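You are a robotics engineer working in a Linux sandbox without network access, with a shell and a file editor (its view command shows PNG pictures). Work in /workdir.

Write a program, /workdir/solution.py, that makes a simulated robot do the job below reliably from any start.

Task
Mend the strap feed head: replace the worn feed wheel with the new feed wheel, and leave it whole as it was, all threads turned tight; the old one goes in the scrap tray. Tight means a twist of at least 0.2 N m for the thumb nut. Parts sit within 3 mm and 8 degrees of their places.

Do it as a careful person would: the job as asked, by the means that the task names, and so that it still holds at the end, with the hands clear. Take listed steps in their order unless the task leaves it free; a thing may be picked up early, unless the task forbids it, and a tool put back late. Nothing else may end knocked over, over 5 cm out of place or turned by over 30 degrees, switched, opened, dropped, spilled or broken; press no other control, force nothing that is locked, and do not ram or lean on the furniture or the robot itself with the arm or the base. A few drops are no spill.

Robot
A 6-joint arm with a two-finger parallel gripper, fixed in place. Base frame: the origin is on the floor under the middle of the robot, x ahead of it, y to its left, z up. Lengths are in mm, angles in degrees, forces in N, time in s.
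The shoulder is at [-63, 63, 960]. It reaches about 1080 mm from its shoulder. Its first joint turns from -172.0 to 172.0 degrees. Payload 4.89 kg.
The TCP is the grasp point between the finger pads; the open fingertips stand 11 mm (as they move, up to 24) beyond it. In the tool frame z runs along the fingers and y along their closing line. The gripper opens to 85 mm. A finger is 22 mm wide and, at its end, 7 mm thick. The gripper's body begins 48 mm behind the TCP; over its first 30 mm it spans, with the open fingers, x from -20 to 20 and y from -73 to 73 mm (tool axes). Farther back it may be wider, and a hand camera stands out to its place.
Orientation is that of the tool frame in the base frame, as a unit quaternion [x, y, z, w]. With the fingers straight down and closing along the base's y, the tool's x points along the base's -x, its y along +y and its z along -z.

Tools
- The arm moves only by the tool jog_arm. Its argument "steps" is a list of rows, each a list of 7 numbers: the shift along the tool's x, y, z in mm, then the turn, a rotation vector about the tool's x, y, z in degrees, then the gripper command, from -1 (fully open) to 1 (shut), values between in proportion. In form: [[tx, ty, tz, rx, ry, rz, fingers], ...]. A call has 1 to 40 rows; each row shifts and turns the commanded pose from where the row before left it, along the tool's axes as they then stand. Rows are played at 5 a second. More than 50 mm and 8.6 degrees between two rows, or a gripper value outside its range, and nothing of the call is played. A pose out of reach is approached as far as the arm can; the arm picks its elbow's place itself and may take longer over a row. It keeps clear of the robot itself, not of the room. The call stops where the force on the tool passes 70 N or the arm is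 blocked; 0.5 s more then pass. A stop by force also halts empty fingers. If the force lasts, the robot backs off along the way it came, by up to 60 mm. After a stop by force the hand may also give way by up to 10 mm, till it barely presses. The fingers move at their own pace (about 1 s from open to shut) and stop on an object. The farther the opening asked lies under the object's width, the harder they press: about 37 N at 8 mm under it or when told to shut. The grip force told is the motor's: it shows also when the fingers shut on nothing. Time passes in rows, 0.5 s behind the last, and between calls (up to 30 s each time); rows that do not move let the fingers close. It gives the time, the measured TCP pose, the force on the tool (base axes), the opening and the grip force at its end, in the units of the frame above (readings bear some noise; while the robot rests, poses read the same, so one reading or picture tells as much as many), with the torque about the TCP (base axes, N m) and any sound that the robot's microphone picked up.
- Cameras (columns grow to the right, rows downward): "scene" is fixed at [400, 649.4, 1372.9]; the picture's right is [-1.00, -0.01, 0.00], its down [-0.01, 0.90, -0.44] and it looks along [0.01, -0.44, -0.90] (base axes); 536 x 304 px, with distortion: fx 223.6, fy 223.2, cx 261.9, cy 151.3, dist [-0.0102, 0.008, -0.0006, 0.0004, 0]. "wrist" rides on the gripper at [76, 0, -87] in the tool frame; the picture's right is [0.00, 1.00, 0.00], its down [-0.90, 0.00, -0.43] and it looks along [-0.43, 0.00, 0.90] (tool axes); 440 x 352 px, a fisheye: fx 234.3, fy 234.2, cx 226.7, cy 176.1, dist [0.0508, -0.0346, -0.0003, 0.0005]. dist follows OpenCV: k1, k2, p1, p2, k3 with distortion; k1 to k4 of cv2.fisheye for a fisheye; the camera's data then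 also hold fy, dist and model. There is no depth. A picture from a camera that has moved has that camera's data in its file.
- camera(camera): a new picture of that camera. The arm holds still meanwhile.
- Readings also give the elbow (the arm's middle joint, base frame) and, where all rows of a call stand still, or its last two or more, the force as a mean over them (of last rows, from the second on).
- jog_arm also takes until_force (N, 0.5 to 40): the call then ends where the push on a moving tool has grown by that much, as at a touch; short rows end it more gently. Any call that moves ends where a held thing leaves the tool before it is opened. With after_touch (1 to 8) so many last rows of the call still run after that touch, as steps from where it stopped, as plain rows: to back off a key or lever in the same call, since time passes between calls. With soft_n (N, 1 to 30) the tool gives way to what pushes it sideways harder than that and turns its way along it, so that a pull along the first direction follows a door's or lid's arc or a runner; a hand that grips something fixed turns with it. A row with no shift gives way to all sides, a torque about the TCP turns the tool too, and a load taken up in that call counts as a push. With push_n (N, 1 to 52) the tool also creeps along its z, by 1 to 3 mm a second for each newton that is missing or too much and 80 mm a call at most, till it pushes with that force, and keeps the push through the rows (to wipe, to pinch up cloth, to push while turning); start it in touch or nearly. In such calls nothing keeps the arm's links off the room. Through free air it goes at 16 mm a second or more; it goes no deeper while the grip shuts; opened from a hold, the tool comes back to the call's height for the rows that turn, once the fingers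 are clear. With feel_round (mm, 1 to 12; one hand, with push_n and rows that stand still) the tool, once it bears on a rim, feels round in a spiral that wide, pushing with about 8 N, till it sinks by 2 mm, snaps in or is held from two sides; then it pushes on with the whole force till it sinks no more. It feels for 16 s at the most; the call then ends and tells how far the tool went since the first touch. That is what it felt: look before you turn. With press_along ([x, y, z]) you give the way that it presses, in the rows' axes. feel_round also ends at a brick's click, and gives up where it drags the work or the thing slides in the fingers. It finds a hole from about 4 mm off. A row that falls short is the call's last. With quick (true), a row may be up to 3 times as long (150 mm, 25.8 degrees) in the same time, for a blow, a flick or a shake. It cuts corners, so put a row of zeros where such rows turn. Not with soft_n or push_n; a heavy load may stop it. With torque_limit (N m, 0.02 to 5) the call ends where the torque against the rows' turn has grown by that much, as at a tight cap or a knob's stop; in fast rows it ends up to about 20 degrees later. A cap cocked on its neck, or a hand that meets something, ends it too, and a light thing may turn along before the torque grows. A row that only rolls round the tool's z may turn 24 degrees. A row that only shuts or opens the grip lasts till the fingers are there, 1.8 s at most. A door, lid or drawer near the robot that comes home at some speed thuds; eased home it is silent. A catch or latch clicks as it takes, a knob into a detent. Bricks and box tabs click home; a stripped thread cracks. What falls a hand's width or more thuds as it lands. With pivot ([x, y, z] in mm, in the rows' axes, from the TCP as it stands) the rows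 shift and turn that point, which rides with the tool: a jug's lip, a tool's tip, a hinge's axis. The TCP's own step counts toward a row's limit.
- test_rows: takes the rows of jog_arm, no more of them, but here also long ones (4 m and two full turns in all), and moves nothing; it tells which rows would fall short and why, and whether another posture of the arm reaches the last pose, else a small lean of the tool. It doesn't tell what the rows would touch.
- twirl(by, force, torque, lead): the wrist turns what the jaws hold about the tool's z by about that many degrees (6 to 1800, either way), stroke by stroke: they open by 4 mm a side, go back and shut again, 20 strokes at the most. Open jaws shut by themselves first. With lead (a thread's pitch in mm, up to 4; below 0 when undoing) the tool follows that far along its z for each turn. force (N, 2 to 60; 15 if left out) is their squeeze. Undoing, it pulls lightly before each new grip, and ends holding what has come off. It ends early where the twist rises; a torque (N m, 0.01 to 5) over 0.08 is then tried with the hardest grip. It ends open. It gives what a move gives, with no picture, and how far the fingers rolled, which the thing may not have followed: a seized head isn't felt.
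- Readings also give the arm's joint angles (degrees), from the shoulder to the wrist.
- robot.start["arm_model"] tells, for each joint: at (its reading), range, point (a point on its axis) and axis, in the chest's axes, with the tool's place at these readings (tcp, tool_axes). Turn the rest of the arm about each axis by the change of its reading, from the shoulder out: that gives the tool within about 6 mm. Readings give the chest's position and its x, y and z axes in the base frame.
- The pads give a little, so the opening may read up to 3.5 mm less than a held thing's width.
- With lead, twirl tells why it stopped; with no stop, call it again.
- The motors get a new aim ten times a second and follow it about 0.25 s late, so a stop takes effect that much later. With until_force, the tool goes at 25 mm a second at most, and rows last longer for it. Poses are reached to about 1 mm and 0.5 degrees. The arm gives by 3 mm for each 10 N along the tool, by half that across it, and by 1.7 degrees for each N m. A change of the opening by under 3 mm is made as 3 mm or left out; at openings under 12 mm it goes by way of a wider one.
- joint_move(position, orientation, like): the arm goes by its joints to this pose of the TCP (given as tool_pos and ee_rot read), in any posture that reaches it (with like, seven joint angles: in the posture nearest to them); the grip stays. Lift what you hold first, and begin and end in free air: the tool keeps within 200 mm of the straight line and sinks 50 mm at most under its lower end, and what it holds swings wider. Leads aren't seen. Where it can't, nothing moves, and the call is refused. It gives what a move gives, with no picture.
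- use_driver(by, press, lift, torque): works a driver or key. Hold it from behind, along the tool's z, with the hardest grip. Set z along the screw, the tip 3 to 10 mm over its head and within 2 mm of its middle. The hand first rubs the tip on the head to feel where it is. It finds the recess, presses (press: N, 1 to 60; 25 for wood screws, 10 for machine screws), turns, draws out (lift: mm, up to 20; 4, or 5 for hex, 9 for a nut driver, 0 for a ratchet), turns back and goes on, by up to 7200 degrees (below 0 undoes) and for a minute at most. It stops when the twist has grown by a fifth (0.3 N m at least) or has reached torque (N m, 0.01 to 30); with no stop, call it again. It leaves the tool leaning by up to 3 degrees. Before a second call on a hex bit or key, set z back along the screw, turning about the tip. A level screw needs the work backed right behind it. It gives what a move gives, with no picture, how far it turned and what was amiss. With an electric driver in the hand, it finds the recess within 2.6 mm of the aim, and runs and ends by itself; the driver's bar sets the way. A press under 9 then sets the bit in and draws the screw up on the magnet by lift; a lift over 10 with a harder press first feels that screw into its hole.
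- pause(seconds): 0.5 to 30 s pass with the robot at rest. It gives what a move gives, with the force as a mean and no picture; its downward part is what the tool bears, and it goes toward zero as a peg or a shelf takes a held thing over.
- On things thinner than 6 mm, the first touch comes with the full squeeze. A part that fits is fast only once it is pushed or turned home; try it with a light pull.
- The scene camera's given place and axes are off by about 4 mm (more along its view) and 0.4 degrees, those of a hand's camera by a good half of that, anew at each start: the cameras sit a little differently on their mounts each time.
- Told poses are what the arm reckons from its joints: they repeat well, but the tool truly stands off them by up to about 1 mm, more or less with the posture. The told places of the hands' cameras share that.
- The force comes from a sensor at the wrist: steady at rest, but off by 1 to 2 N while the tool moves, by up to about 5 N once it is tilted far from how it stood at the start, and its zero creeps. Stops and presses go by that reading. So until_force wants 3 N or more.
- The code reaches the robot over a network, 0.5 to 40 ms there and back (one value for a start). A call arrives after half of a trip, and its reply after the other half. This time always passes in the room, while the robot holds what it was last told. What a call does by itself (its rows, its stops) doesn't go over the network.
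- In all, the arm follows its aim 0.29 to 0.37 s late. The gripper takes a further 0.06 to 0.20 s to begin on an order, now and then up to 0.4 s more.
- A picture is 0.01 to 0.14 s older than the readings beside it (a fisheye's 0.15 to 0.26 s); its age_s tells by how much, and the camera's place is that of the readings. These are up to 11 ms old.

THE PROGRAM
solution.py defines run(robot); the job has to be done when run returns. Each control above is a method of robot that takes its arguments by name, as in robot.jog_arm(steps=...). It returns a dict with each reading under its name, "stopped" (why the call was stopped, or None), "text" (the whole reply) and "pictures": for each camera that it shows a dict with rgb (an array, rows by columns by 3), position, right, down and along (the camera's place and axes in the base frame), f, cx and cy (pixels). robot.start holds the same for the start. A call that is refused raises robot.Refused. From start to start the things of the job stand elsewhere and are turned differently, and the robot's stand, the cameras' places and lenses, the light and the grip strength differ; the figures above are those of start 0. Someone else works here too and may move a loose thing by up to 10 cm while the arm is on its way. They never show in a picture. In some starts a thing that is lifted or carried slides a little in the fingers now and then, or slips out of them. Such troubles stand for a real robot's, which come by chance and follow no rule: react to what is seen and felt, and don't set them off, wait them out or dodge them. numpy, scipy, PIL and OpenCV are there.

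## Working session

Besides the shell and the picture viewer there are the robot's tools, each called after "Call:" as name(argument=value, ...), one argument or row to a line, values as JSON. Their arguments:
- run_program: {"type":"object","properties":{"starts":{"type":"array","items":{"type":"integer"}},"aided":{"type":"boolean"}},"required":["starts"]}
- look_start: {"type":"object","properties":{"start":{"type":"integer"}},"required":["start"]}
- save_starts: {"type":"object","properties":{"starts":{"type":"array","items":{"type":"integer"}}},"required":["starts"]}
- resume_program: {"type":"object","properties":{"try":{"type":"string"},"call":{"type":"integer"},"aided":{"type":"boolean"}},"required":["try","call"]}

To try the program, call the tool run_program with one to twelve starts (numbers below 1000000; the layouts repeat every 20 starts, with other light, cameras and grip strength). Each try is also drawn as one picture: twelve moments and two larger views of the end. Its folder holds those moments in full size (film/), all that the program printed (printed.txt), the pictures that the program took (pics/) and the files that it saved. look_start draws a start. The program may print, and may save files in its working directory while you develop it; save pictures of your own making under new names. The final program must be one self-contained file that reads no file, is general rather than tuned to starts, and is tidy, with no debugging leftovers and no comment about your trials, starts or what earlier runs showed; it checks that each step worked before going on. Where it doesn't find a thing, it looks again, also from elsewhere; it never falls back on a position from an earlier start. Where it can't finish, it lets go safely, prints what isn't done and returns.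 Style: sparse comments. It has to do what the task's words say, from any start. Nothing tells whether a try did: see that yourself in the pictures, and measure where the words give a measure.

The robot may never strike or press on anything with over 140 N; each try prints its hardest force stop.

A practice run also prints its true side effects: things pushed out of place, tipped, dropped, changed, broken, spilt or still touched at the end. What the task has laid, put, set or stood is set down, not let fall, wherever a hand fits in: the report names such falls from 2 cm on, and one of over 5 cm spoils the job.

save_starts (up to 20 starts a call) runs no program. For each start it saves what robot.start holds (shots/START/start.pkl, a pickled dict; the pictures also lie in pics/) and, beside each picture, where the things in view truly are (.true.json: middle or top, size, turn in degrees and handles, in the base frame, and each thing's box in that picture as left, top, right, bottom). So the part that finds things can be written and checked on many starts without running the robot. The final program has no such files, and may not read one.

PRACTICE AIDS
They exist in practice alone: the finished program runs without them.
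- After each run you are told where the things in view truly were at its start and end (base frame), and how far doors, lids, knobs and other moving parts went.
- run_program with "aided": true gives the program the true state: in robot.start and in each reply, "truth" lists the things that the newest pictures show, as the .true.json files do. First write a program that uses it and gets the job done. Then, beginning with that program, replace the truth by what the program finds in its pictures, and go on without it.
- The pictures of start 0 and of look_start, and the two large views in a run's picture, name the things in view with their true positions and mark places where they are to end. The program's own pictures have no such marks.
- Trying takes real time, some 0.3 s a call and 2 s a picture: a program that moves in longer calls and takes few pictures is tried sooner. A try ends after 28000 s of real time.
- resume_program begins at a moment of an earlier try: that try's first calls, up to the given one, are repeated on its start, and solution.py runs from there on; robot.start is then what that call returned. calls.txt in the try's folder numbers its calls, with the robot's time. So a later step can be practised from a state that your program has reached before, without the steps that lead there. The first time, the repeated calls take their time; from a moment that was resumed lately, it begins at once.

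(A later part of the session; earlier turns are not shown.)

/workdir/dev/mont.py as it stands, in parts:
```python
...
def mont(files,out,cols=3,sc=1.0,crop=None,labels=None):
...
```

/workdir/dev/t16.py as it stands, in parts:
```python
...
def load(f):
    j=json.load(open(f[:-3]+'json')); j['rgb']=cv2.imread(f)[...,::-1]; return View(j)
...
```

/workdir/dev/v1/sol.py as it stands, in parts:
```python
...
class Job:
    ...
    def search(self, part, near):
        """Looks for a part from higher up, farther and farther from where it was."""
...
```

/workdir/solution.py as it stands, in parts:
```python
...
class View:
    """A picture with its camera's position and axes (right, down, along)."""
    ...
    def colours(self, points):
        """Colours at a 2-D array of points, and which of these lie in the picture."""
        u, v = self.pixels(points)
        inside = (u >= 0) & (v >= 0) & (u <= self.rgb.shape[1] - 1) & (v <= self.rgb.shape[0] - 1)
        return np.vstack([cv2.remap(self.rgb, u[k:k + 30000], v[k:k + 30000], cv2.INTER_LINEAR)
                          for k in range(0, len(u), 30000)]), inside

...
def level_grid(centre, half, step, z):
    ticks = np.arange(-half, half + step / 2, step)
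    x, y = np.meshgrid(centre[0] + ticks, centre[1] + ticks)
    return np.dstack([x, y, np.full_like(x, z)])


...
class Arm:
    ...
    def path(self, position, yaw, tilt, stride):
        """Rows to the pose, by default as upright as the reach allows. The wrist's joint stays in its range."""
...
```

Call:
run_program(
  starts=[110,111,112,113,114,115,116,117,118,119],
)

```text
start 110: the program ran to its end; ended at 734 s after 385 calls; force stops 0; side effects: none; picture: runs/042_start110/film.png
truly, at the start (base frame, mm): feed wheel middle [647.0, 515.0, 750.0], turned 153.0 degrees; guard middle [615.0, 250.0, 816.0], turned -90.0 degrees; shaft cap middle [629.0, 250.0, 791.0], turned -90.0 degrees; thumb nut middle [629.0, 332.0, 817.0], turned -90.0 degrees; thumb nut middle [629.0, 168.0, 817.0], turned -90.0 degrees; worn feed wheel middle [629.0, 250.0, 773.0], turned -90.0 degrees; scrap tray top [709.0, -34.0, 744.0], turned -83.0 degrees; scrap tray middle [709.0, -34.0, 757.0], turned -83.0 degrees
truly, at the end (base frame, mm): feed wheel middle [629.0, 250.0, 773.0], turned 149.0 degrees; guard middle [616.0, 250.0, 816.0], turned -90.0 degrees; thumb nut middle [629.0, 332.0, 817.0], turned 19.0 degrees; thumb nut middle [629.0, 168.0, 817.0], turned 29.0 degrees; worn feed wheel middle [710.0, -34.0, 754.0], turned -82.0 degrees; scrap tray top [709.0, -34.0, 744.0], turned -83.0 degrees; scrap tray middle [709.0, -34.0, 757.0], turned -83.0 degrees
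The guard has got away; looking for it.
The feed wheel is replaced and the head is closed.

start 111: the program ran to its end; ended at 688 s after 341 calls; force stops 0; side effects: none; picture: runs/042_start111/film.png
truly, at the start (base frame, mm): feed wheel middle [692.0, -748.0, 750.0], turned -166.0 degrees; guard middle [350.0, -615.0, 816.0], turned 180.0 degrees; shaft cap middle [350.0, -629.0, 791.0], turned 180.0 degrees; thumb nut middle [432.0, -629.0, 817.0], turned -180.0 degrees; thumb nut middle [268.0, -629.0, 817.0], turned -180.0 degrees; worn feed wheel middle [350.0, -629.0, 773.0], turned -180.0 degrees; scrap tray top [61.0, -671.0, 744.0], turned 174.0 degrees
truly, at the end (base frame, mm): feed wheel middle [350.0, -629.0, 773.0], turned -125.0 degrees; guard middle [350.0, -616.0, 816.0], turned 180.0 degrees; thumb nut middle [432.0, -629.0, 817.0], turned -62.0 degrees; thumb nut middle [268.0, -629.0, 817.0], turned -60.0 degrees; worn feed wheel middle [61.0, -672.0, 754.0], turned 174.0 degrees; scrap tray top [61.0, -671.0, 744.0], turned 174.0 degrees; leaflet middle [399.0, -854.0, 873.0], turned -164.0 degrees; scrap tray middle [61.0, -671.0, 757.0], turned 174.0 degrees
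The feed wheel is replaced and the head is closed.

start 112: the program ran to its end; ended at 698 s after 345 calls; force stops 0; side effects: none; picture: runs/042_start112/film.png
truly, at the start (base frame, mm): feed wheel middle [688.0, 427.0, 750.0], turned 105.0 degrees; guard middle [615.0, 250.0, 816.0], turned -90.0 degrees; thumb nut middle [629.0, 332.0, 817.0], turned -90.0 degrees; thumb nut middle [629.0, 168.0, 817.0], turned -90.0 degrees; worn feed wheel middle [629.0, 250.0, 773.0], turned -90.0 degrees; scrap tray top [602.0, -56.0, 744.0], turned -88.0 degrees; scrap tray middle [602.0, -56.0, 757.0], turned -88.0 degrees
truly, at the end (base frame, mm): feed wheel middle [629.0, 250.0, 773.0], turned -151.0 degrees; guard middle [616.0, 250.0, 816.0], turned -90.0 degrees; thumb nut middle [629.0, 332.0, 817.0], turned 27.0 degrees; thumb nut middle [629.0, 168.0, 817.0], turned 28.0 degrees; worn feed wheel middle [601.0, -57.0, 754.0], turned -88.0 degrees; scrap tray top [602.0, -56.0, 744.0], turned -88.0 degrees; scrap tray middle [602.0, -56.0, 757.0], turned -88.0 degrees
The feed wheel is replaced and the head is closed.

start 113: the program ran to its end; ended at 659 s after 334 calls; force stops 0; side effects: none; picture: runs/042_start113/film.png
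truly, at the start (base frame, mm): feed wheel middle [791.0, -295.0, 750.0], turned -14.0 degrees; guard middle [612.0, -399.0, 816.0], turned -135.0 degrees; shaft cap middle [622.0, -409.0, 791.0], turned -135.0 degrees; thumb nut middle [680.0, -351.0, 817.0], turned -135.0 degrees; thumb nut middle [564.0, -467.0, 817.0], turned -135.0 degrees; worn feed wheel middle [622.0, -409.0, 773.0], turned -135.0 degrees; scrap tray top [434.0, -615.0, 744.0], turned -159.0 degrees
truly, at the end (base frame, mm): feed wheel middle [622.0, -409.0, 773.0], turned -18.0 degrees; guard middle [612.0, -400.0, 816.0], turned -135.0 degrees; thumb nut middle [680.0, -351.0, 817.0], turned -13.0 degrees; thumb nut middle [564.0, -467.0, 817.0], turned -18.0 degrees; worn feed wheel middle [434.0, -615.0, 754.0], turned -160.0 degrees; scrap tray top [434.0, -615.0, 744.0], turned -159.0 degrees; scrap tray middle [434.0, -615.0, 757.0], turned -159.0 degrees; leaflet middle [733.0, -670.0, 873.0], turned -139.0 degrees
The feed wheel is replaced and the head is closed.

start 114: the program ran to its end; ended at 677 s after 338 calls; force stops 0; side effects: none; picture: runs/042_start114/film.png
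truly, at the start (base frame, mm): feed wheel middle [783.0, -200.0, 750.0], turned -97.0 degrees; guard middle [647.0, -364.0, 816.0], turned -135.0 degrees; shaft cap middle [657.0, -374.0, 791.0], turned -135.0 degrees; thumb nut middle [715.0, -316.0, 817.0], turned -135.0 degrees; thumb nut middle [599.0, -432.0, 817.0], turned -135.0 degrees; worn feed wheel middle [657.0, -374.0, 773.0], turned -135.0 degrees; scrap tray top [394.0, -439.0, 744.0], turned -121.0 degrees
truly, at the end (base frame, mm): feed wheel middle [657.0, -374.0, 773.0], turned -135.0 degrees; guard middle [647.0, -365.0, 816.0], turned -135.0 degrees; shaft cap middle [657.0, -374.0, 791.0], turned -135.0 degrees; thumb nut middle [715.0, -316.0, 817.0], turned -13.0 degrees; thumb nut middle [599.0, -432.0, 817.0], turned -23.0 degrees; worn feed wheel middle [395.0, -439.0, 754.0], turned -121.0 degrees; scrap tray top [394.0, -439.0, 744.0], turned -121.0 degrees; scrap tray middle [394.0, -439.0, 757.0], turned -121.0 degrees
The feed wheel is replaced and the head is closed.

start 115: the program ran to its end; ended at 812 s after 406 calls; force stops 0; side effects: none; picture: runs/042_start115/film.png
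truly, at the start (base frame, mm): feed wheel middle [623.0, 441.0, 750.0], turned 114.0 degrees; guard middle [615.0, 250.0, 816.0], turned -90.0 degrees; thumb nut middle [629.0, 332.0, 817.0], turned -90.0 degrees; thumb nut middle [629.0, 168.0, 817.0], turned -90.0 degrees; worn feed wheel middle [629.0, 250.0, 773.0], turned -90.0 degrees; scrap tray top [630.0, -25.0, 744.0], turned -60.0 degrees
truly, at the end (base frame, mm): feed wheel middle [629.0, 250.0, 773.0], turned -151.0 degrees; guard middle [616.0, 250.0, 816.0], turned -90.0 degrees; thumb nut middle [629.0, 332.0, 817.0], turned 28.0 degrees; thumb nut middle [629.0, 168.0, 817.0], turned 29.0 degrees; worn feed wheel middle [630.0, -25.0, 754.0], turned -60.0 degrees; scrap tray top [630.0, -25.0, 744.0], turned -60.0 degrees; scrap tray middle [630.0, -25.0, 757.0], turned -60.0 degrees
The feed wheel is replaced and the head is closed.

start 116: the program ran to its end; ended at 673 s after 350 calls; force stops 0; side effects: none; picture: runs/042_start116/film.png
truly, at the start (base frame, mm): feed wheel middle [548.0, 360.0, 750.0], turned 91.0 degrees; guard middle [615.0, 150.0, 816.0], turned -90.0 degrees; thumb nut middle [629.0, 232.0, 817.0], turned -90.0 degrees; thumb nut middle [629.0, 68.0, 817.0], turned -90.0 degrees; worn feed wheel middle [629.0, 150.0, 773.0], turned -90.0 degrees; scrap tray top [642.0, -167.0, 744.0], turned -85.0 degrees
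truly, at the end (base frame, mm): feed wheel middle [629.0, 150.0, 773.0], turned 30.0 degrees; guard middle [616.0, 149.0, 816.0], turned -90.0 degrees; shaft cap middle [629.0, 150.0, 791.0], turned -90.0 degrees; thumb nut middle [629.0, 232.0, 817.0], turned 28.0 degrees; thumb nut middle [629.0, 68.0, 817.0], turned 25.0 degrees; worn feed wheel middle [642.0, -167.0, 754.0], turned -85.0 degrees; scrap tray top [642.0, -167.0, 744.0], turned -85.0 degrees; scrap tray middle [642.0, -167.0, 757.0], turned -85.0 degrees
The feed wheel is replaced and the head is closed.

start 117: the program ran to its end; ended at 648 s after 332 calls; force stops 0; side effects: none; picture: runs/042_start117/film.png
truly, at the start (base frame, mm): feed wheel middle [420.0, 242.0, 750.0], turned 51.0 degrees; guard middle [615.0, 200.0, 816.0], turned -90.0 degrees; shaft cap middle [629.0, 200.0, 791.0], turned -90.0 degrees; thumb nut middle [629.0, 282.0, 817.0], turned -90.0 degrees; thumb nut middle [629.0, 118.0, 817.0], turned -90.0 degrees; worn feed wheel middle [629.0, 200.0, 773.0], turned -90.0 degrees; scrap tray top [514.0, -34.0, 744.0], turned -115.0 degrees
truly, at the end (base frame, mm): feed wheel middle [629.0, 200.0, 773.0], turned 29.0 degrees; guard middle [616.0, 199.0, 816.0], turned -90.0 degrees; thumb nut middle [629.0, 282.0, 817.0], turned 30.0 degrees; thumb nut middle [629.0, 118.0, 817.0], turned 28.0 degrees; worn feed wheel middle [515.0, -35.0, 754.0], turned -115.0 degrees; scrap tray top [514.0, -34.0, 744.0], turned -115.0 degrees; scrap tray middle [514.0, -34.0, 757.0], turned -115.0 degrees; leaflet middle [881.0, 239.0, 873.0], turned -94.0 degrees
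The feed wheel is replaced and the head is closed.

start 118: the program ran to its end; ended at 698 s after 355 calls; force stops 0; side effects: none; picture: runs/042_start118/film.png
truly, at the start (base frame, mm): feed wheel middle [494.0, 463.0, 750.0], turned -78.0 degrees; guard middle [615.0, 300.0, 816.0], turned -90.0 degrees; shaft cap middle [629.0, 300.0, 791.0], turned -90.0 degrees; thumb nut middle [629.0, 382.0, 817.0], turned -90.0 degrees; thumb nut middle [629.0, 218.0, 817.0], turned -90.0 degrees; worn feed wheel middle [629.0, 300.0, 773.0], turned -90.0 degrees; scrap tray top [566.0, -5.0, 744.0], turned -100.0 degrees; scrap tray middle [566.0, -5.0, 757.0], turned -100.0 degrees
truly, at the end (base frame, mm): feed wheel middle [629.0, 300.0, 773.0], turned -91.0 degrees; guard middle [616.0, 299.0, 816.0], turned -90.0 degrees; thumb nut middle [629.0, 382.0, 817.0], turned 30.0 degrees; thumb nut middle [629.0, 218.0, 817.0], turned -30.0 degrees; worn feed wheel middle [567.0, -4.0, 754.0], turned -95.0 degrees; scrap tray top [566.0, -5.0, 744.0], turned -100.0 degrees; scrap tray middle [566.0, -5.0, 757.0], turned -100.0 degrees
The guard has got away; looking for it.
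The feed wheel is replaced and the head is closed.

start 119: the program ran to its end; ended at 676 s after 350 calls; force stops 0; side effects: none; picture: runs/042_start119/film.png
truly, at the start (base frame, mm): feed wheel middle [960.0, -277.0, 750.0], turned -26.0 degrees; guard middle [753.0, -329.0, 816.0], turned -135.0 degrees; shaft cap middle [763.0, -339.0, 791.0], turned -135.0 degrees; thumb nut middle [821.0, -281.0, 817.0], turned -135.0 degrees; thumb nut middle [705.0, -397.0, 817.0], turned -135.0 degrees; worn feed wheel middle [763.0, -339.0, 773.0], turned -135.0 degrees; scrap tray top [548.0, -530.0, 744.0], turned -147.0 degrees
truly, at the end (base frame, mm): feed wheel middle [763.0, -339.0, 773.0], turned 49.0 degrees; guard middle [753.0, -330.0, 816.0], turned -135.0 degrees; thumb nut middle [821.0, -281.0, 817.0], turned -15.0 degrees; thumb nut middle [705.0, -397.0, 817.0], turned -15.0 degrees; worn feed wheel middle [549.0, -530.0, 754.0], turned -147.0 degrees; scrap tray top [548.0, -530.0, 744.0], turned -147.0 degrees; scrap tray middle [548.0, -530.0, 757.0], turned -147.0 degrees
The feed wheel is replaced and the head is closed.
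```

```bash
cd /workdir; cat dev/mont.py | head -20; python3 - <<'EOF'
import json,glob,re,numpy as np,cv2,sys
sys.path.insert(0,'/workdir')
import solution as S
heads={110:(629,250),111:(350,-629),112:(629,250),113:(622,-409),114:(657,-374),115:(629,250),116:(629,150),117:(629,200),118:(629,300),119:(763,-339)}
tiles=[]
for s,h in heads.items():
    fs=sorted(glob.glob('runs/042_start%d/pics/*_wrist.png'%s))
    print(s,len(fs),[f.split('/')[-1][:3] for f in fs[-9:]])
print(open(fs[-1].replace('.png','.json')).read()[:600])
EOF
```

```text
import sys,cv2,numpy as np
def mont(files,out,cols=3,sc=1.0,crop=None,labels=None):
    ims=[]
    for k,f in enumerate(files):
        im=cv2.imread(f) if isinstance(f,str) else f
        if crop: im=im[crop[1]:crop[3],crop[0]:crop[2]]
        im=cv2.resize(im,None,fx=sc,fy=sc,interpolation=cv2.INTER_CUBIC)
        lab=labels[k] if labels else (f.split('/')[-1][:3] if isinstance(f,str) else str(k))
        cv2.putText(im,lab,(5,18),0,0.55,(0,255,255),2); ims.append(im)
    h=max(i.shape[0] for i in ims);w=max(i.shape[1] for i in ims)
    M=np.zeros(((len(ims)+cols-1)//cols*h,cols*w,3),np.uint8)
    for k,im in enumerate(ims): M[k//cols*h:k//cols*h+im.shape[0],k%cols*w:k%cols*w+im.shape[1]]=im
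    cv2.imwrite(out,M)
if __name__=='__main__':
    mont(sys.argv[4:],sys.argv[1],int(sys.argv[2]),float(sys.argv[3]))
110 46 ['315', '320', '324', '329', '376', '381', '385', '390', '436']
111 36 ['269', '273', '277', '282', '330', '334', '338', '343', '390']
112 35 ['260', '264', '268', '274', '332', '338', '343', '349', '395']
113 35 ['259', '263', '267', '273', '321', '326', '330', '336', '382']
114 35 ['255', '260', '264', '269', '317', '322', '326', '331', '388']
115 49 ['370', '380', '384', '386', '388', '393', '398', '403', '459']
116 41 ['276', '280', '285', '290', '337', '342', '346', '352', '399']
117 35 ['258', '262', '267', '272', '319', '324', '329', '334', '380']
118 41 ['281', '285', '289', '294', '342', '347', '353', '358', '405']
119 36 ['275', '282', '286', '291', '338', '343', '347', '353', '399']
{"position": [610.3, -187.0, 1086.1], "right": [0.7065, 0.7077, 0.003], "down": [0.6382, -0.6388, 0.4298], "along": [0.306, -0.3018, -0.9029], "f": 234.3, "cx": 226.7, "cy": 176.1, "fy": 234.2, "dist": [0.0508, -0.0346, -0.0003, 0.0005], "model": "fisheye", "age_s": 0.187}
```

View /workdir/runs/042_start110/film.png

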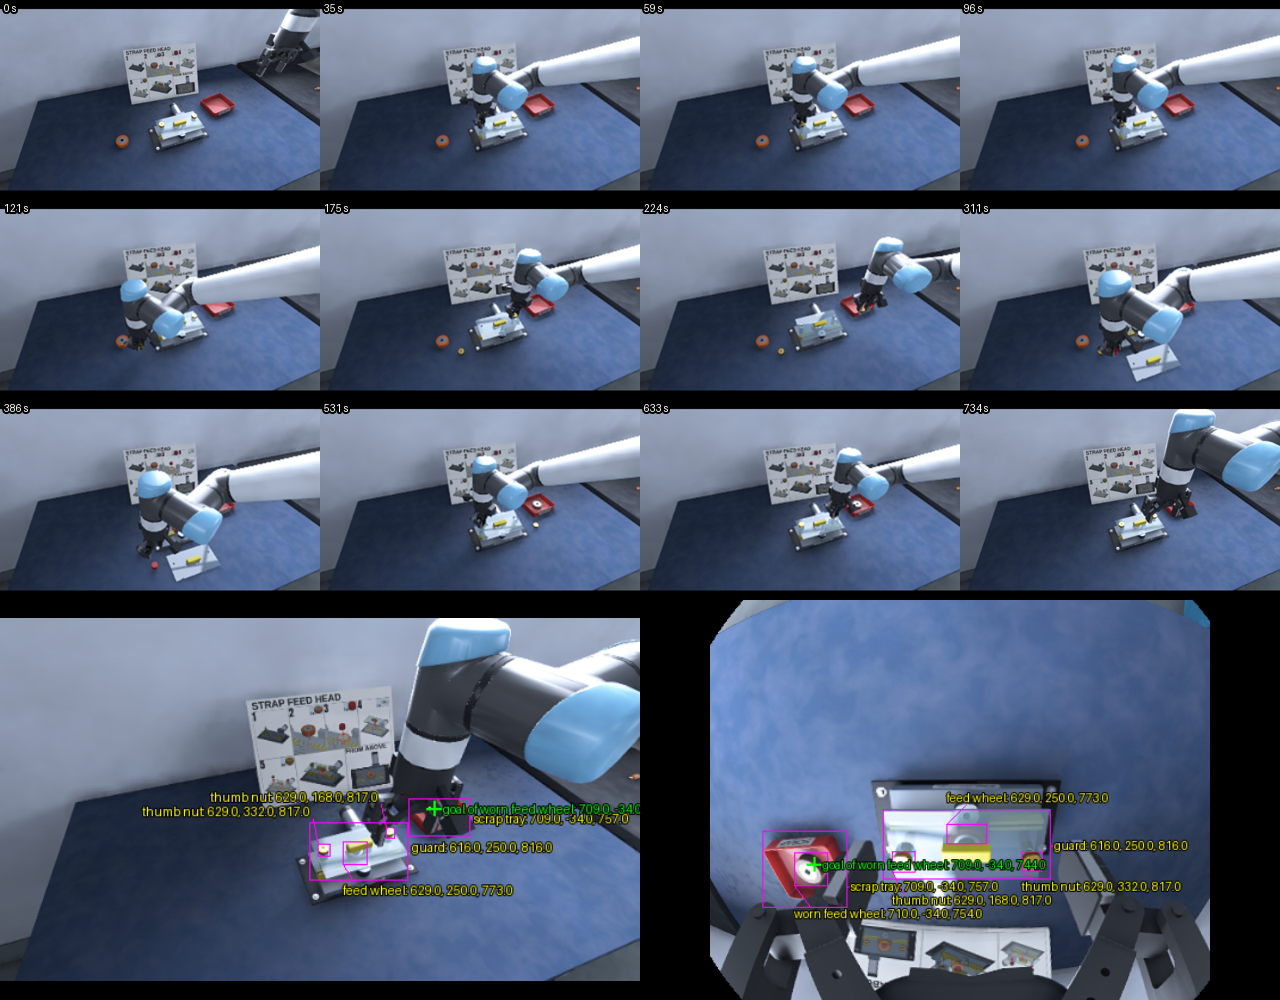

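```bash
cd /workdir; python3 - <<'EOF'
import json,glob,re,numpy as np,cv2,sys
sys.path.insert(0,'/workdir')
import solution as S
heads={110:(629,250),111:(350,-629),112:(629,250),113:(622,-409),114:(657,-374),115:(629,250),116:(629,150),117:(629,200),118:(629,300),119:(763,-339)}
rows=[]
for s,h in heads.items():
    fs=sorted(glob.glob('runs/042_start%d/pics/*_wrist.png'%s)); row=[]
    for f in fs[-(24 if s==115 else 15):][:15]:
        p=json.load(open(f.replace('.png','.json'))); p['rgb']=cv2.imread(f)[...,::-1]
        rgb,ins=S.View(p).colours(S.level_grid(h,42,1,785.))
        t=np.uint8(np.clip(rgb*ins[...,None],0,1)*255)[...,::-1].copy()
        cv2.putText(t,f.split('/')[-1][:3] if row else str(s),(1,10),0,0.35,(0,255,255),1); row.append(t)
    rows.append(np.hstack(row))
cv2.imwrite('dev/caps.png',np.vstack(rows))
EOF
for s in 110 118; do grep -c . runs/042_start$s/calls.txt; done
```

```text
385
355
```

View /workdir/dev/caps.png

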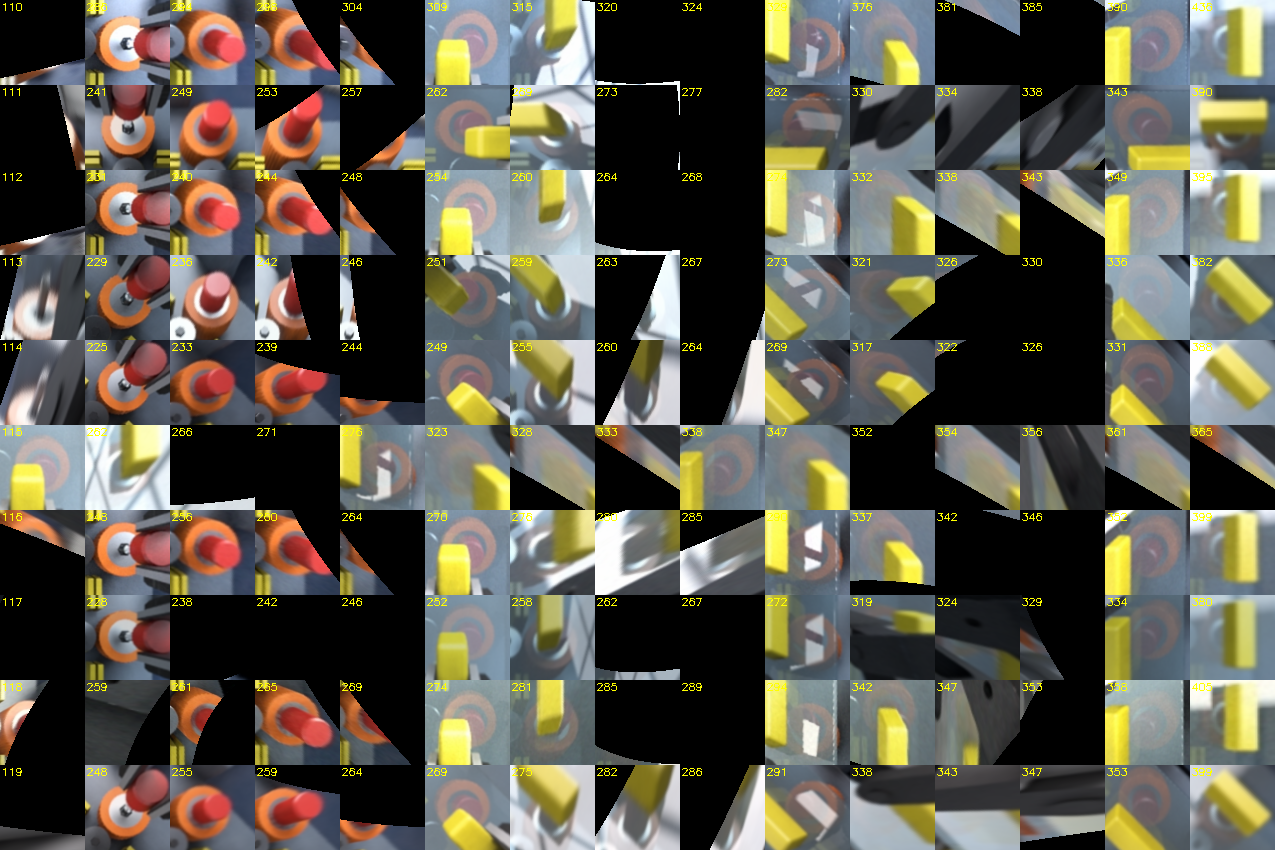

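```bash
cd /workdir; for s in 110 115 116 118; do echo $s $(ls runs/042_start$s/pics | grep wrist.png | cut -c1-3 | tr '\n' ' '); done; python3 - <<'EOF'
import glob,sys
sys.path.insert(0,'/workdir/dev')
from mont import mont
def P(s): return sorted(glob.glob('runs/042_start%d/pics/*_wrist.png'%s))
a=[f for f in P(115) if f.split('/')[-1][:3] in ('333','338','347','352','354','365')]
b=P(110)[12:18]; c=P(118)[-17:-11]
fs=a+b+c
mont(fs,'dev/c.png',6,0.5,labels=[f.split('start')[1][:3]+':'+f.split('/')[-1][:3] for f in fs])
EOF
```

```text
110 000 005 007 010 013 016 018 020 023 025 027 154 159 161 163 168 171 173 204 215 221 223 229 233 239 248 253 257 262 272 276 280 286 294 298 304 309 315 320 324 329 376 381 385 390 436
115 000 003 006 008 012 014 016 019 021 023 026 177 190 196 198 204 208 214 221 225 229 234 242 246 250 256 262 266 271 276 323 328 333 338 347 352 354 356 361 365 370 380 384 386 388 393 398 403 459
116 000 005 007 009 013 015 018 020 022 025 027 175 186 192 194 198 201 203 208 210 212 217 221 227 233 239 243 248 256 260 264 270 276 280 285 290 337 342 346 352 399
118 000 003 006 008 012 014 016 019 021 023 026 174 186 192 194 198 202 208 215 220 224 230 238 242 247 252 256 259 261 265 269 274 281 285 289 294 342 347 353 358 405
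```

View /workdir/dev/c.png

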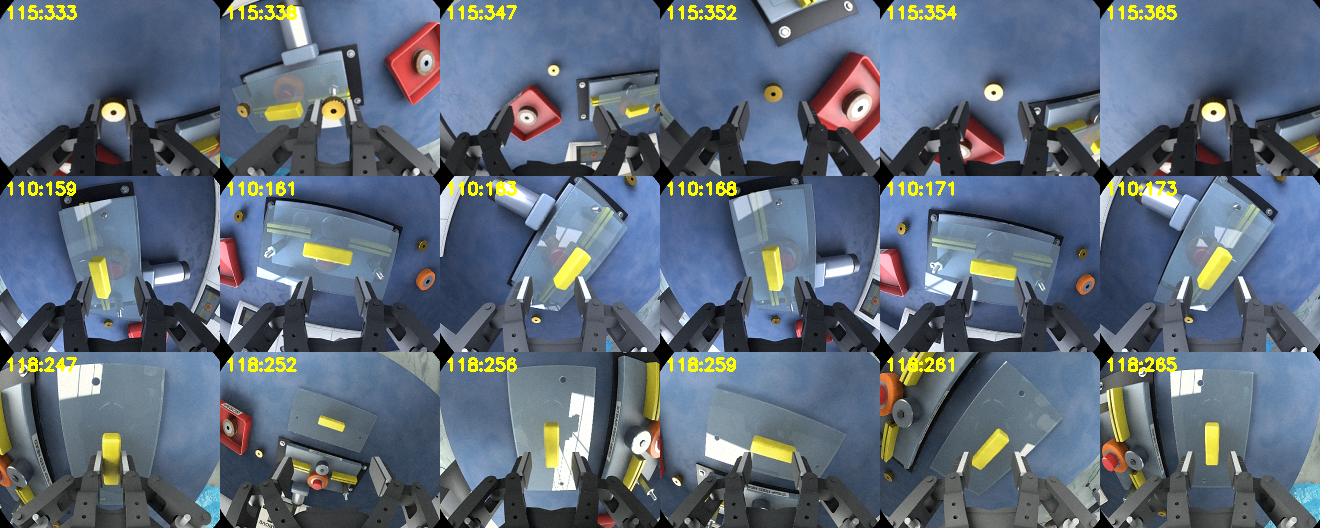

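```bash
cd /workdir; cmp solution.py runs/042_start119/solution.py && echo same; python3 - <<'EOF'
import ast,re,collections
src=open('solution.py').read(); t=ast.parse(src)
names=[n.name for n in ast.walk(t) if isinstance(n,(ast.FunctionDef,ast.ClassDef))]+[x.id for n in t.body if isinstance(n,ast.Assign) for tt in n.targets for x in ast.walk(tt) if isinstance(x,ast.Name)]
print('unused:',[n for n in set(names) if len(re.findall(r'\b'+n+r'\b',src))<2])
print([l.strip() for l in src.split('\n') if re.search(r'trial|earlier|debug|start \d|TODO|truth|\bopen\(',l)])
EOF
grep -n "^import\|^from" solution.py
```

```text
same
unused: ['run']
[]
6:import contextlib
7:import itertools
8:import math
9:from dataclasses import dataclass
11:import cv2
12:import numpy as np
13:from scipy.optimize import least_squares
14:from scipy.spatial.transform import Rotation
```

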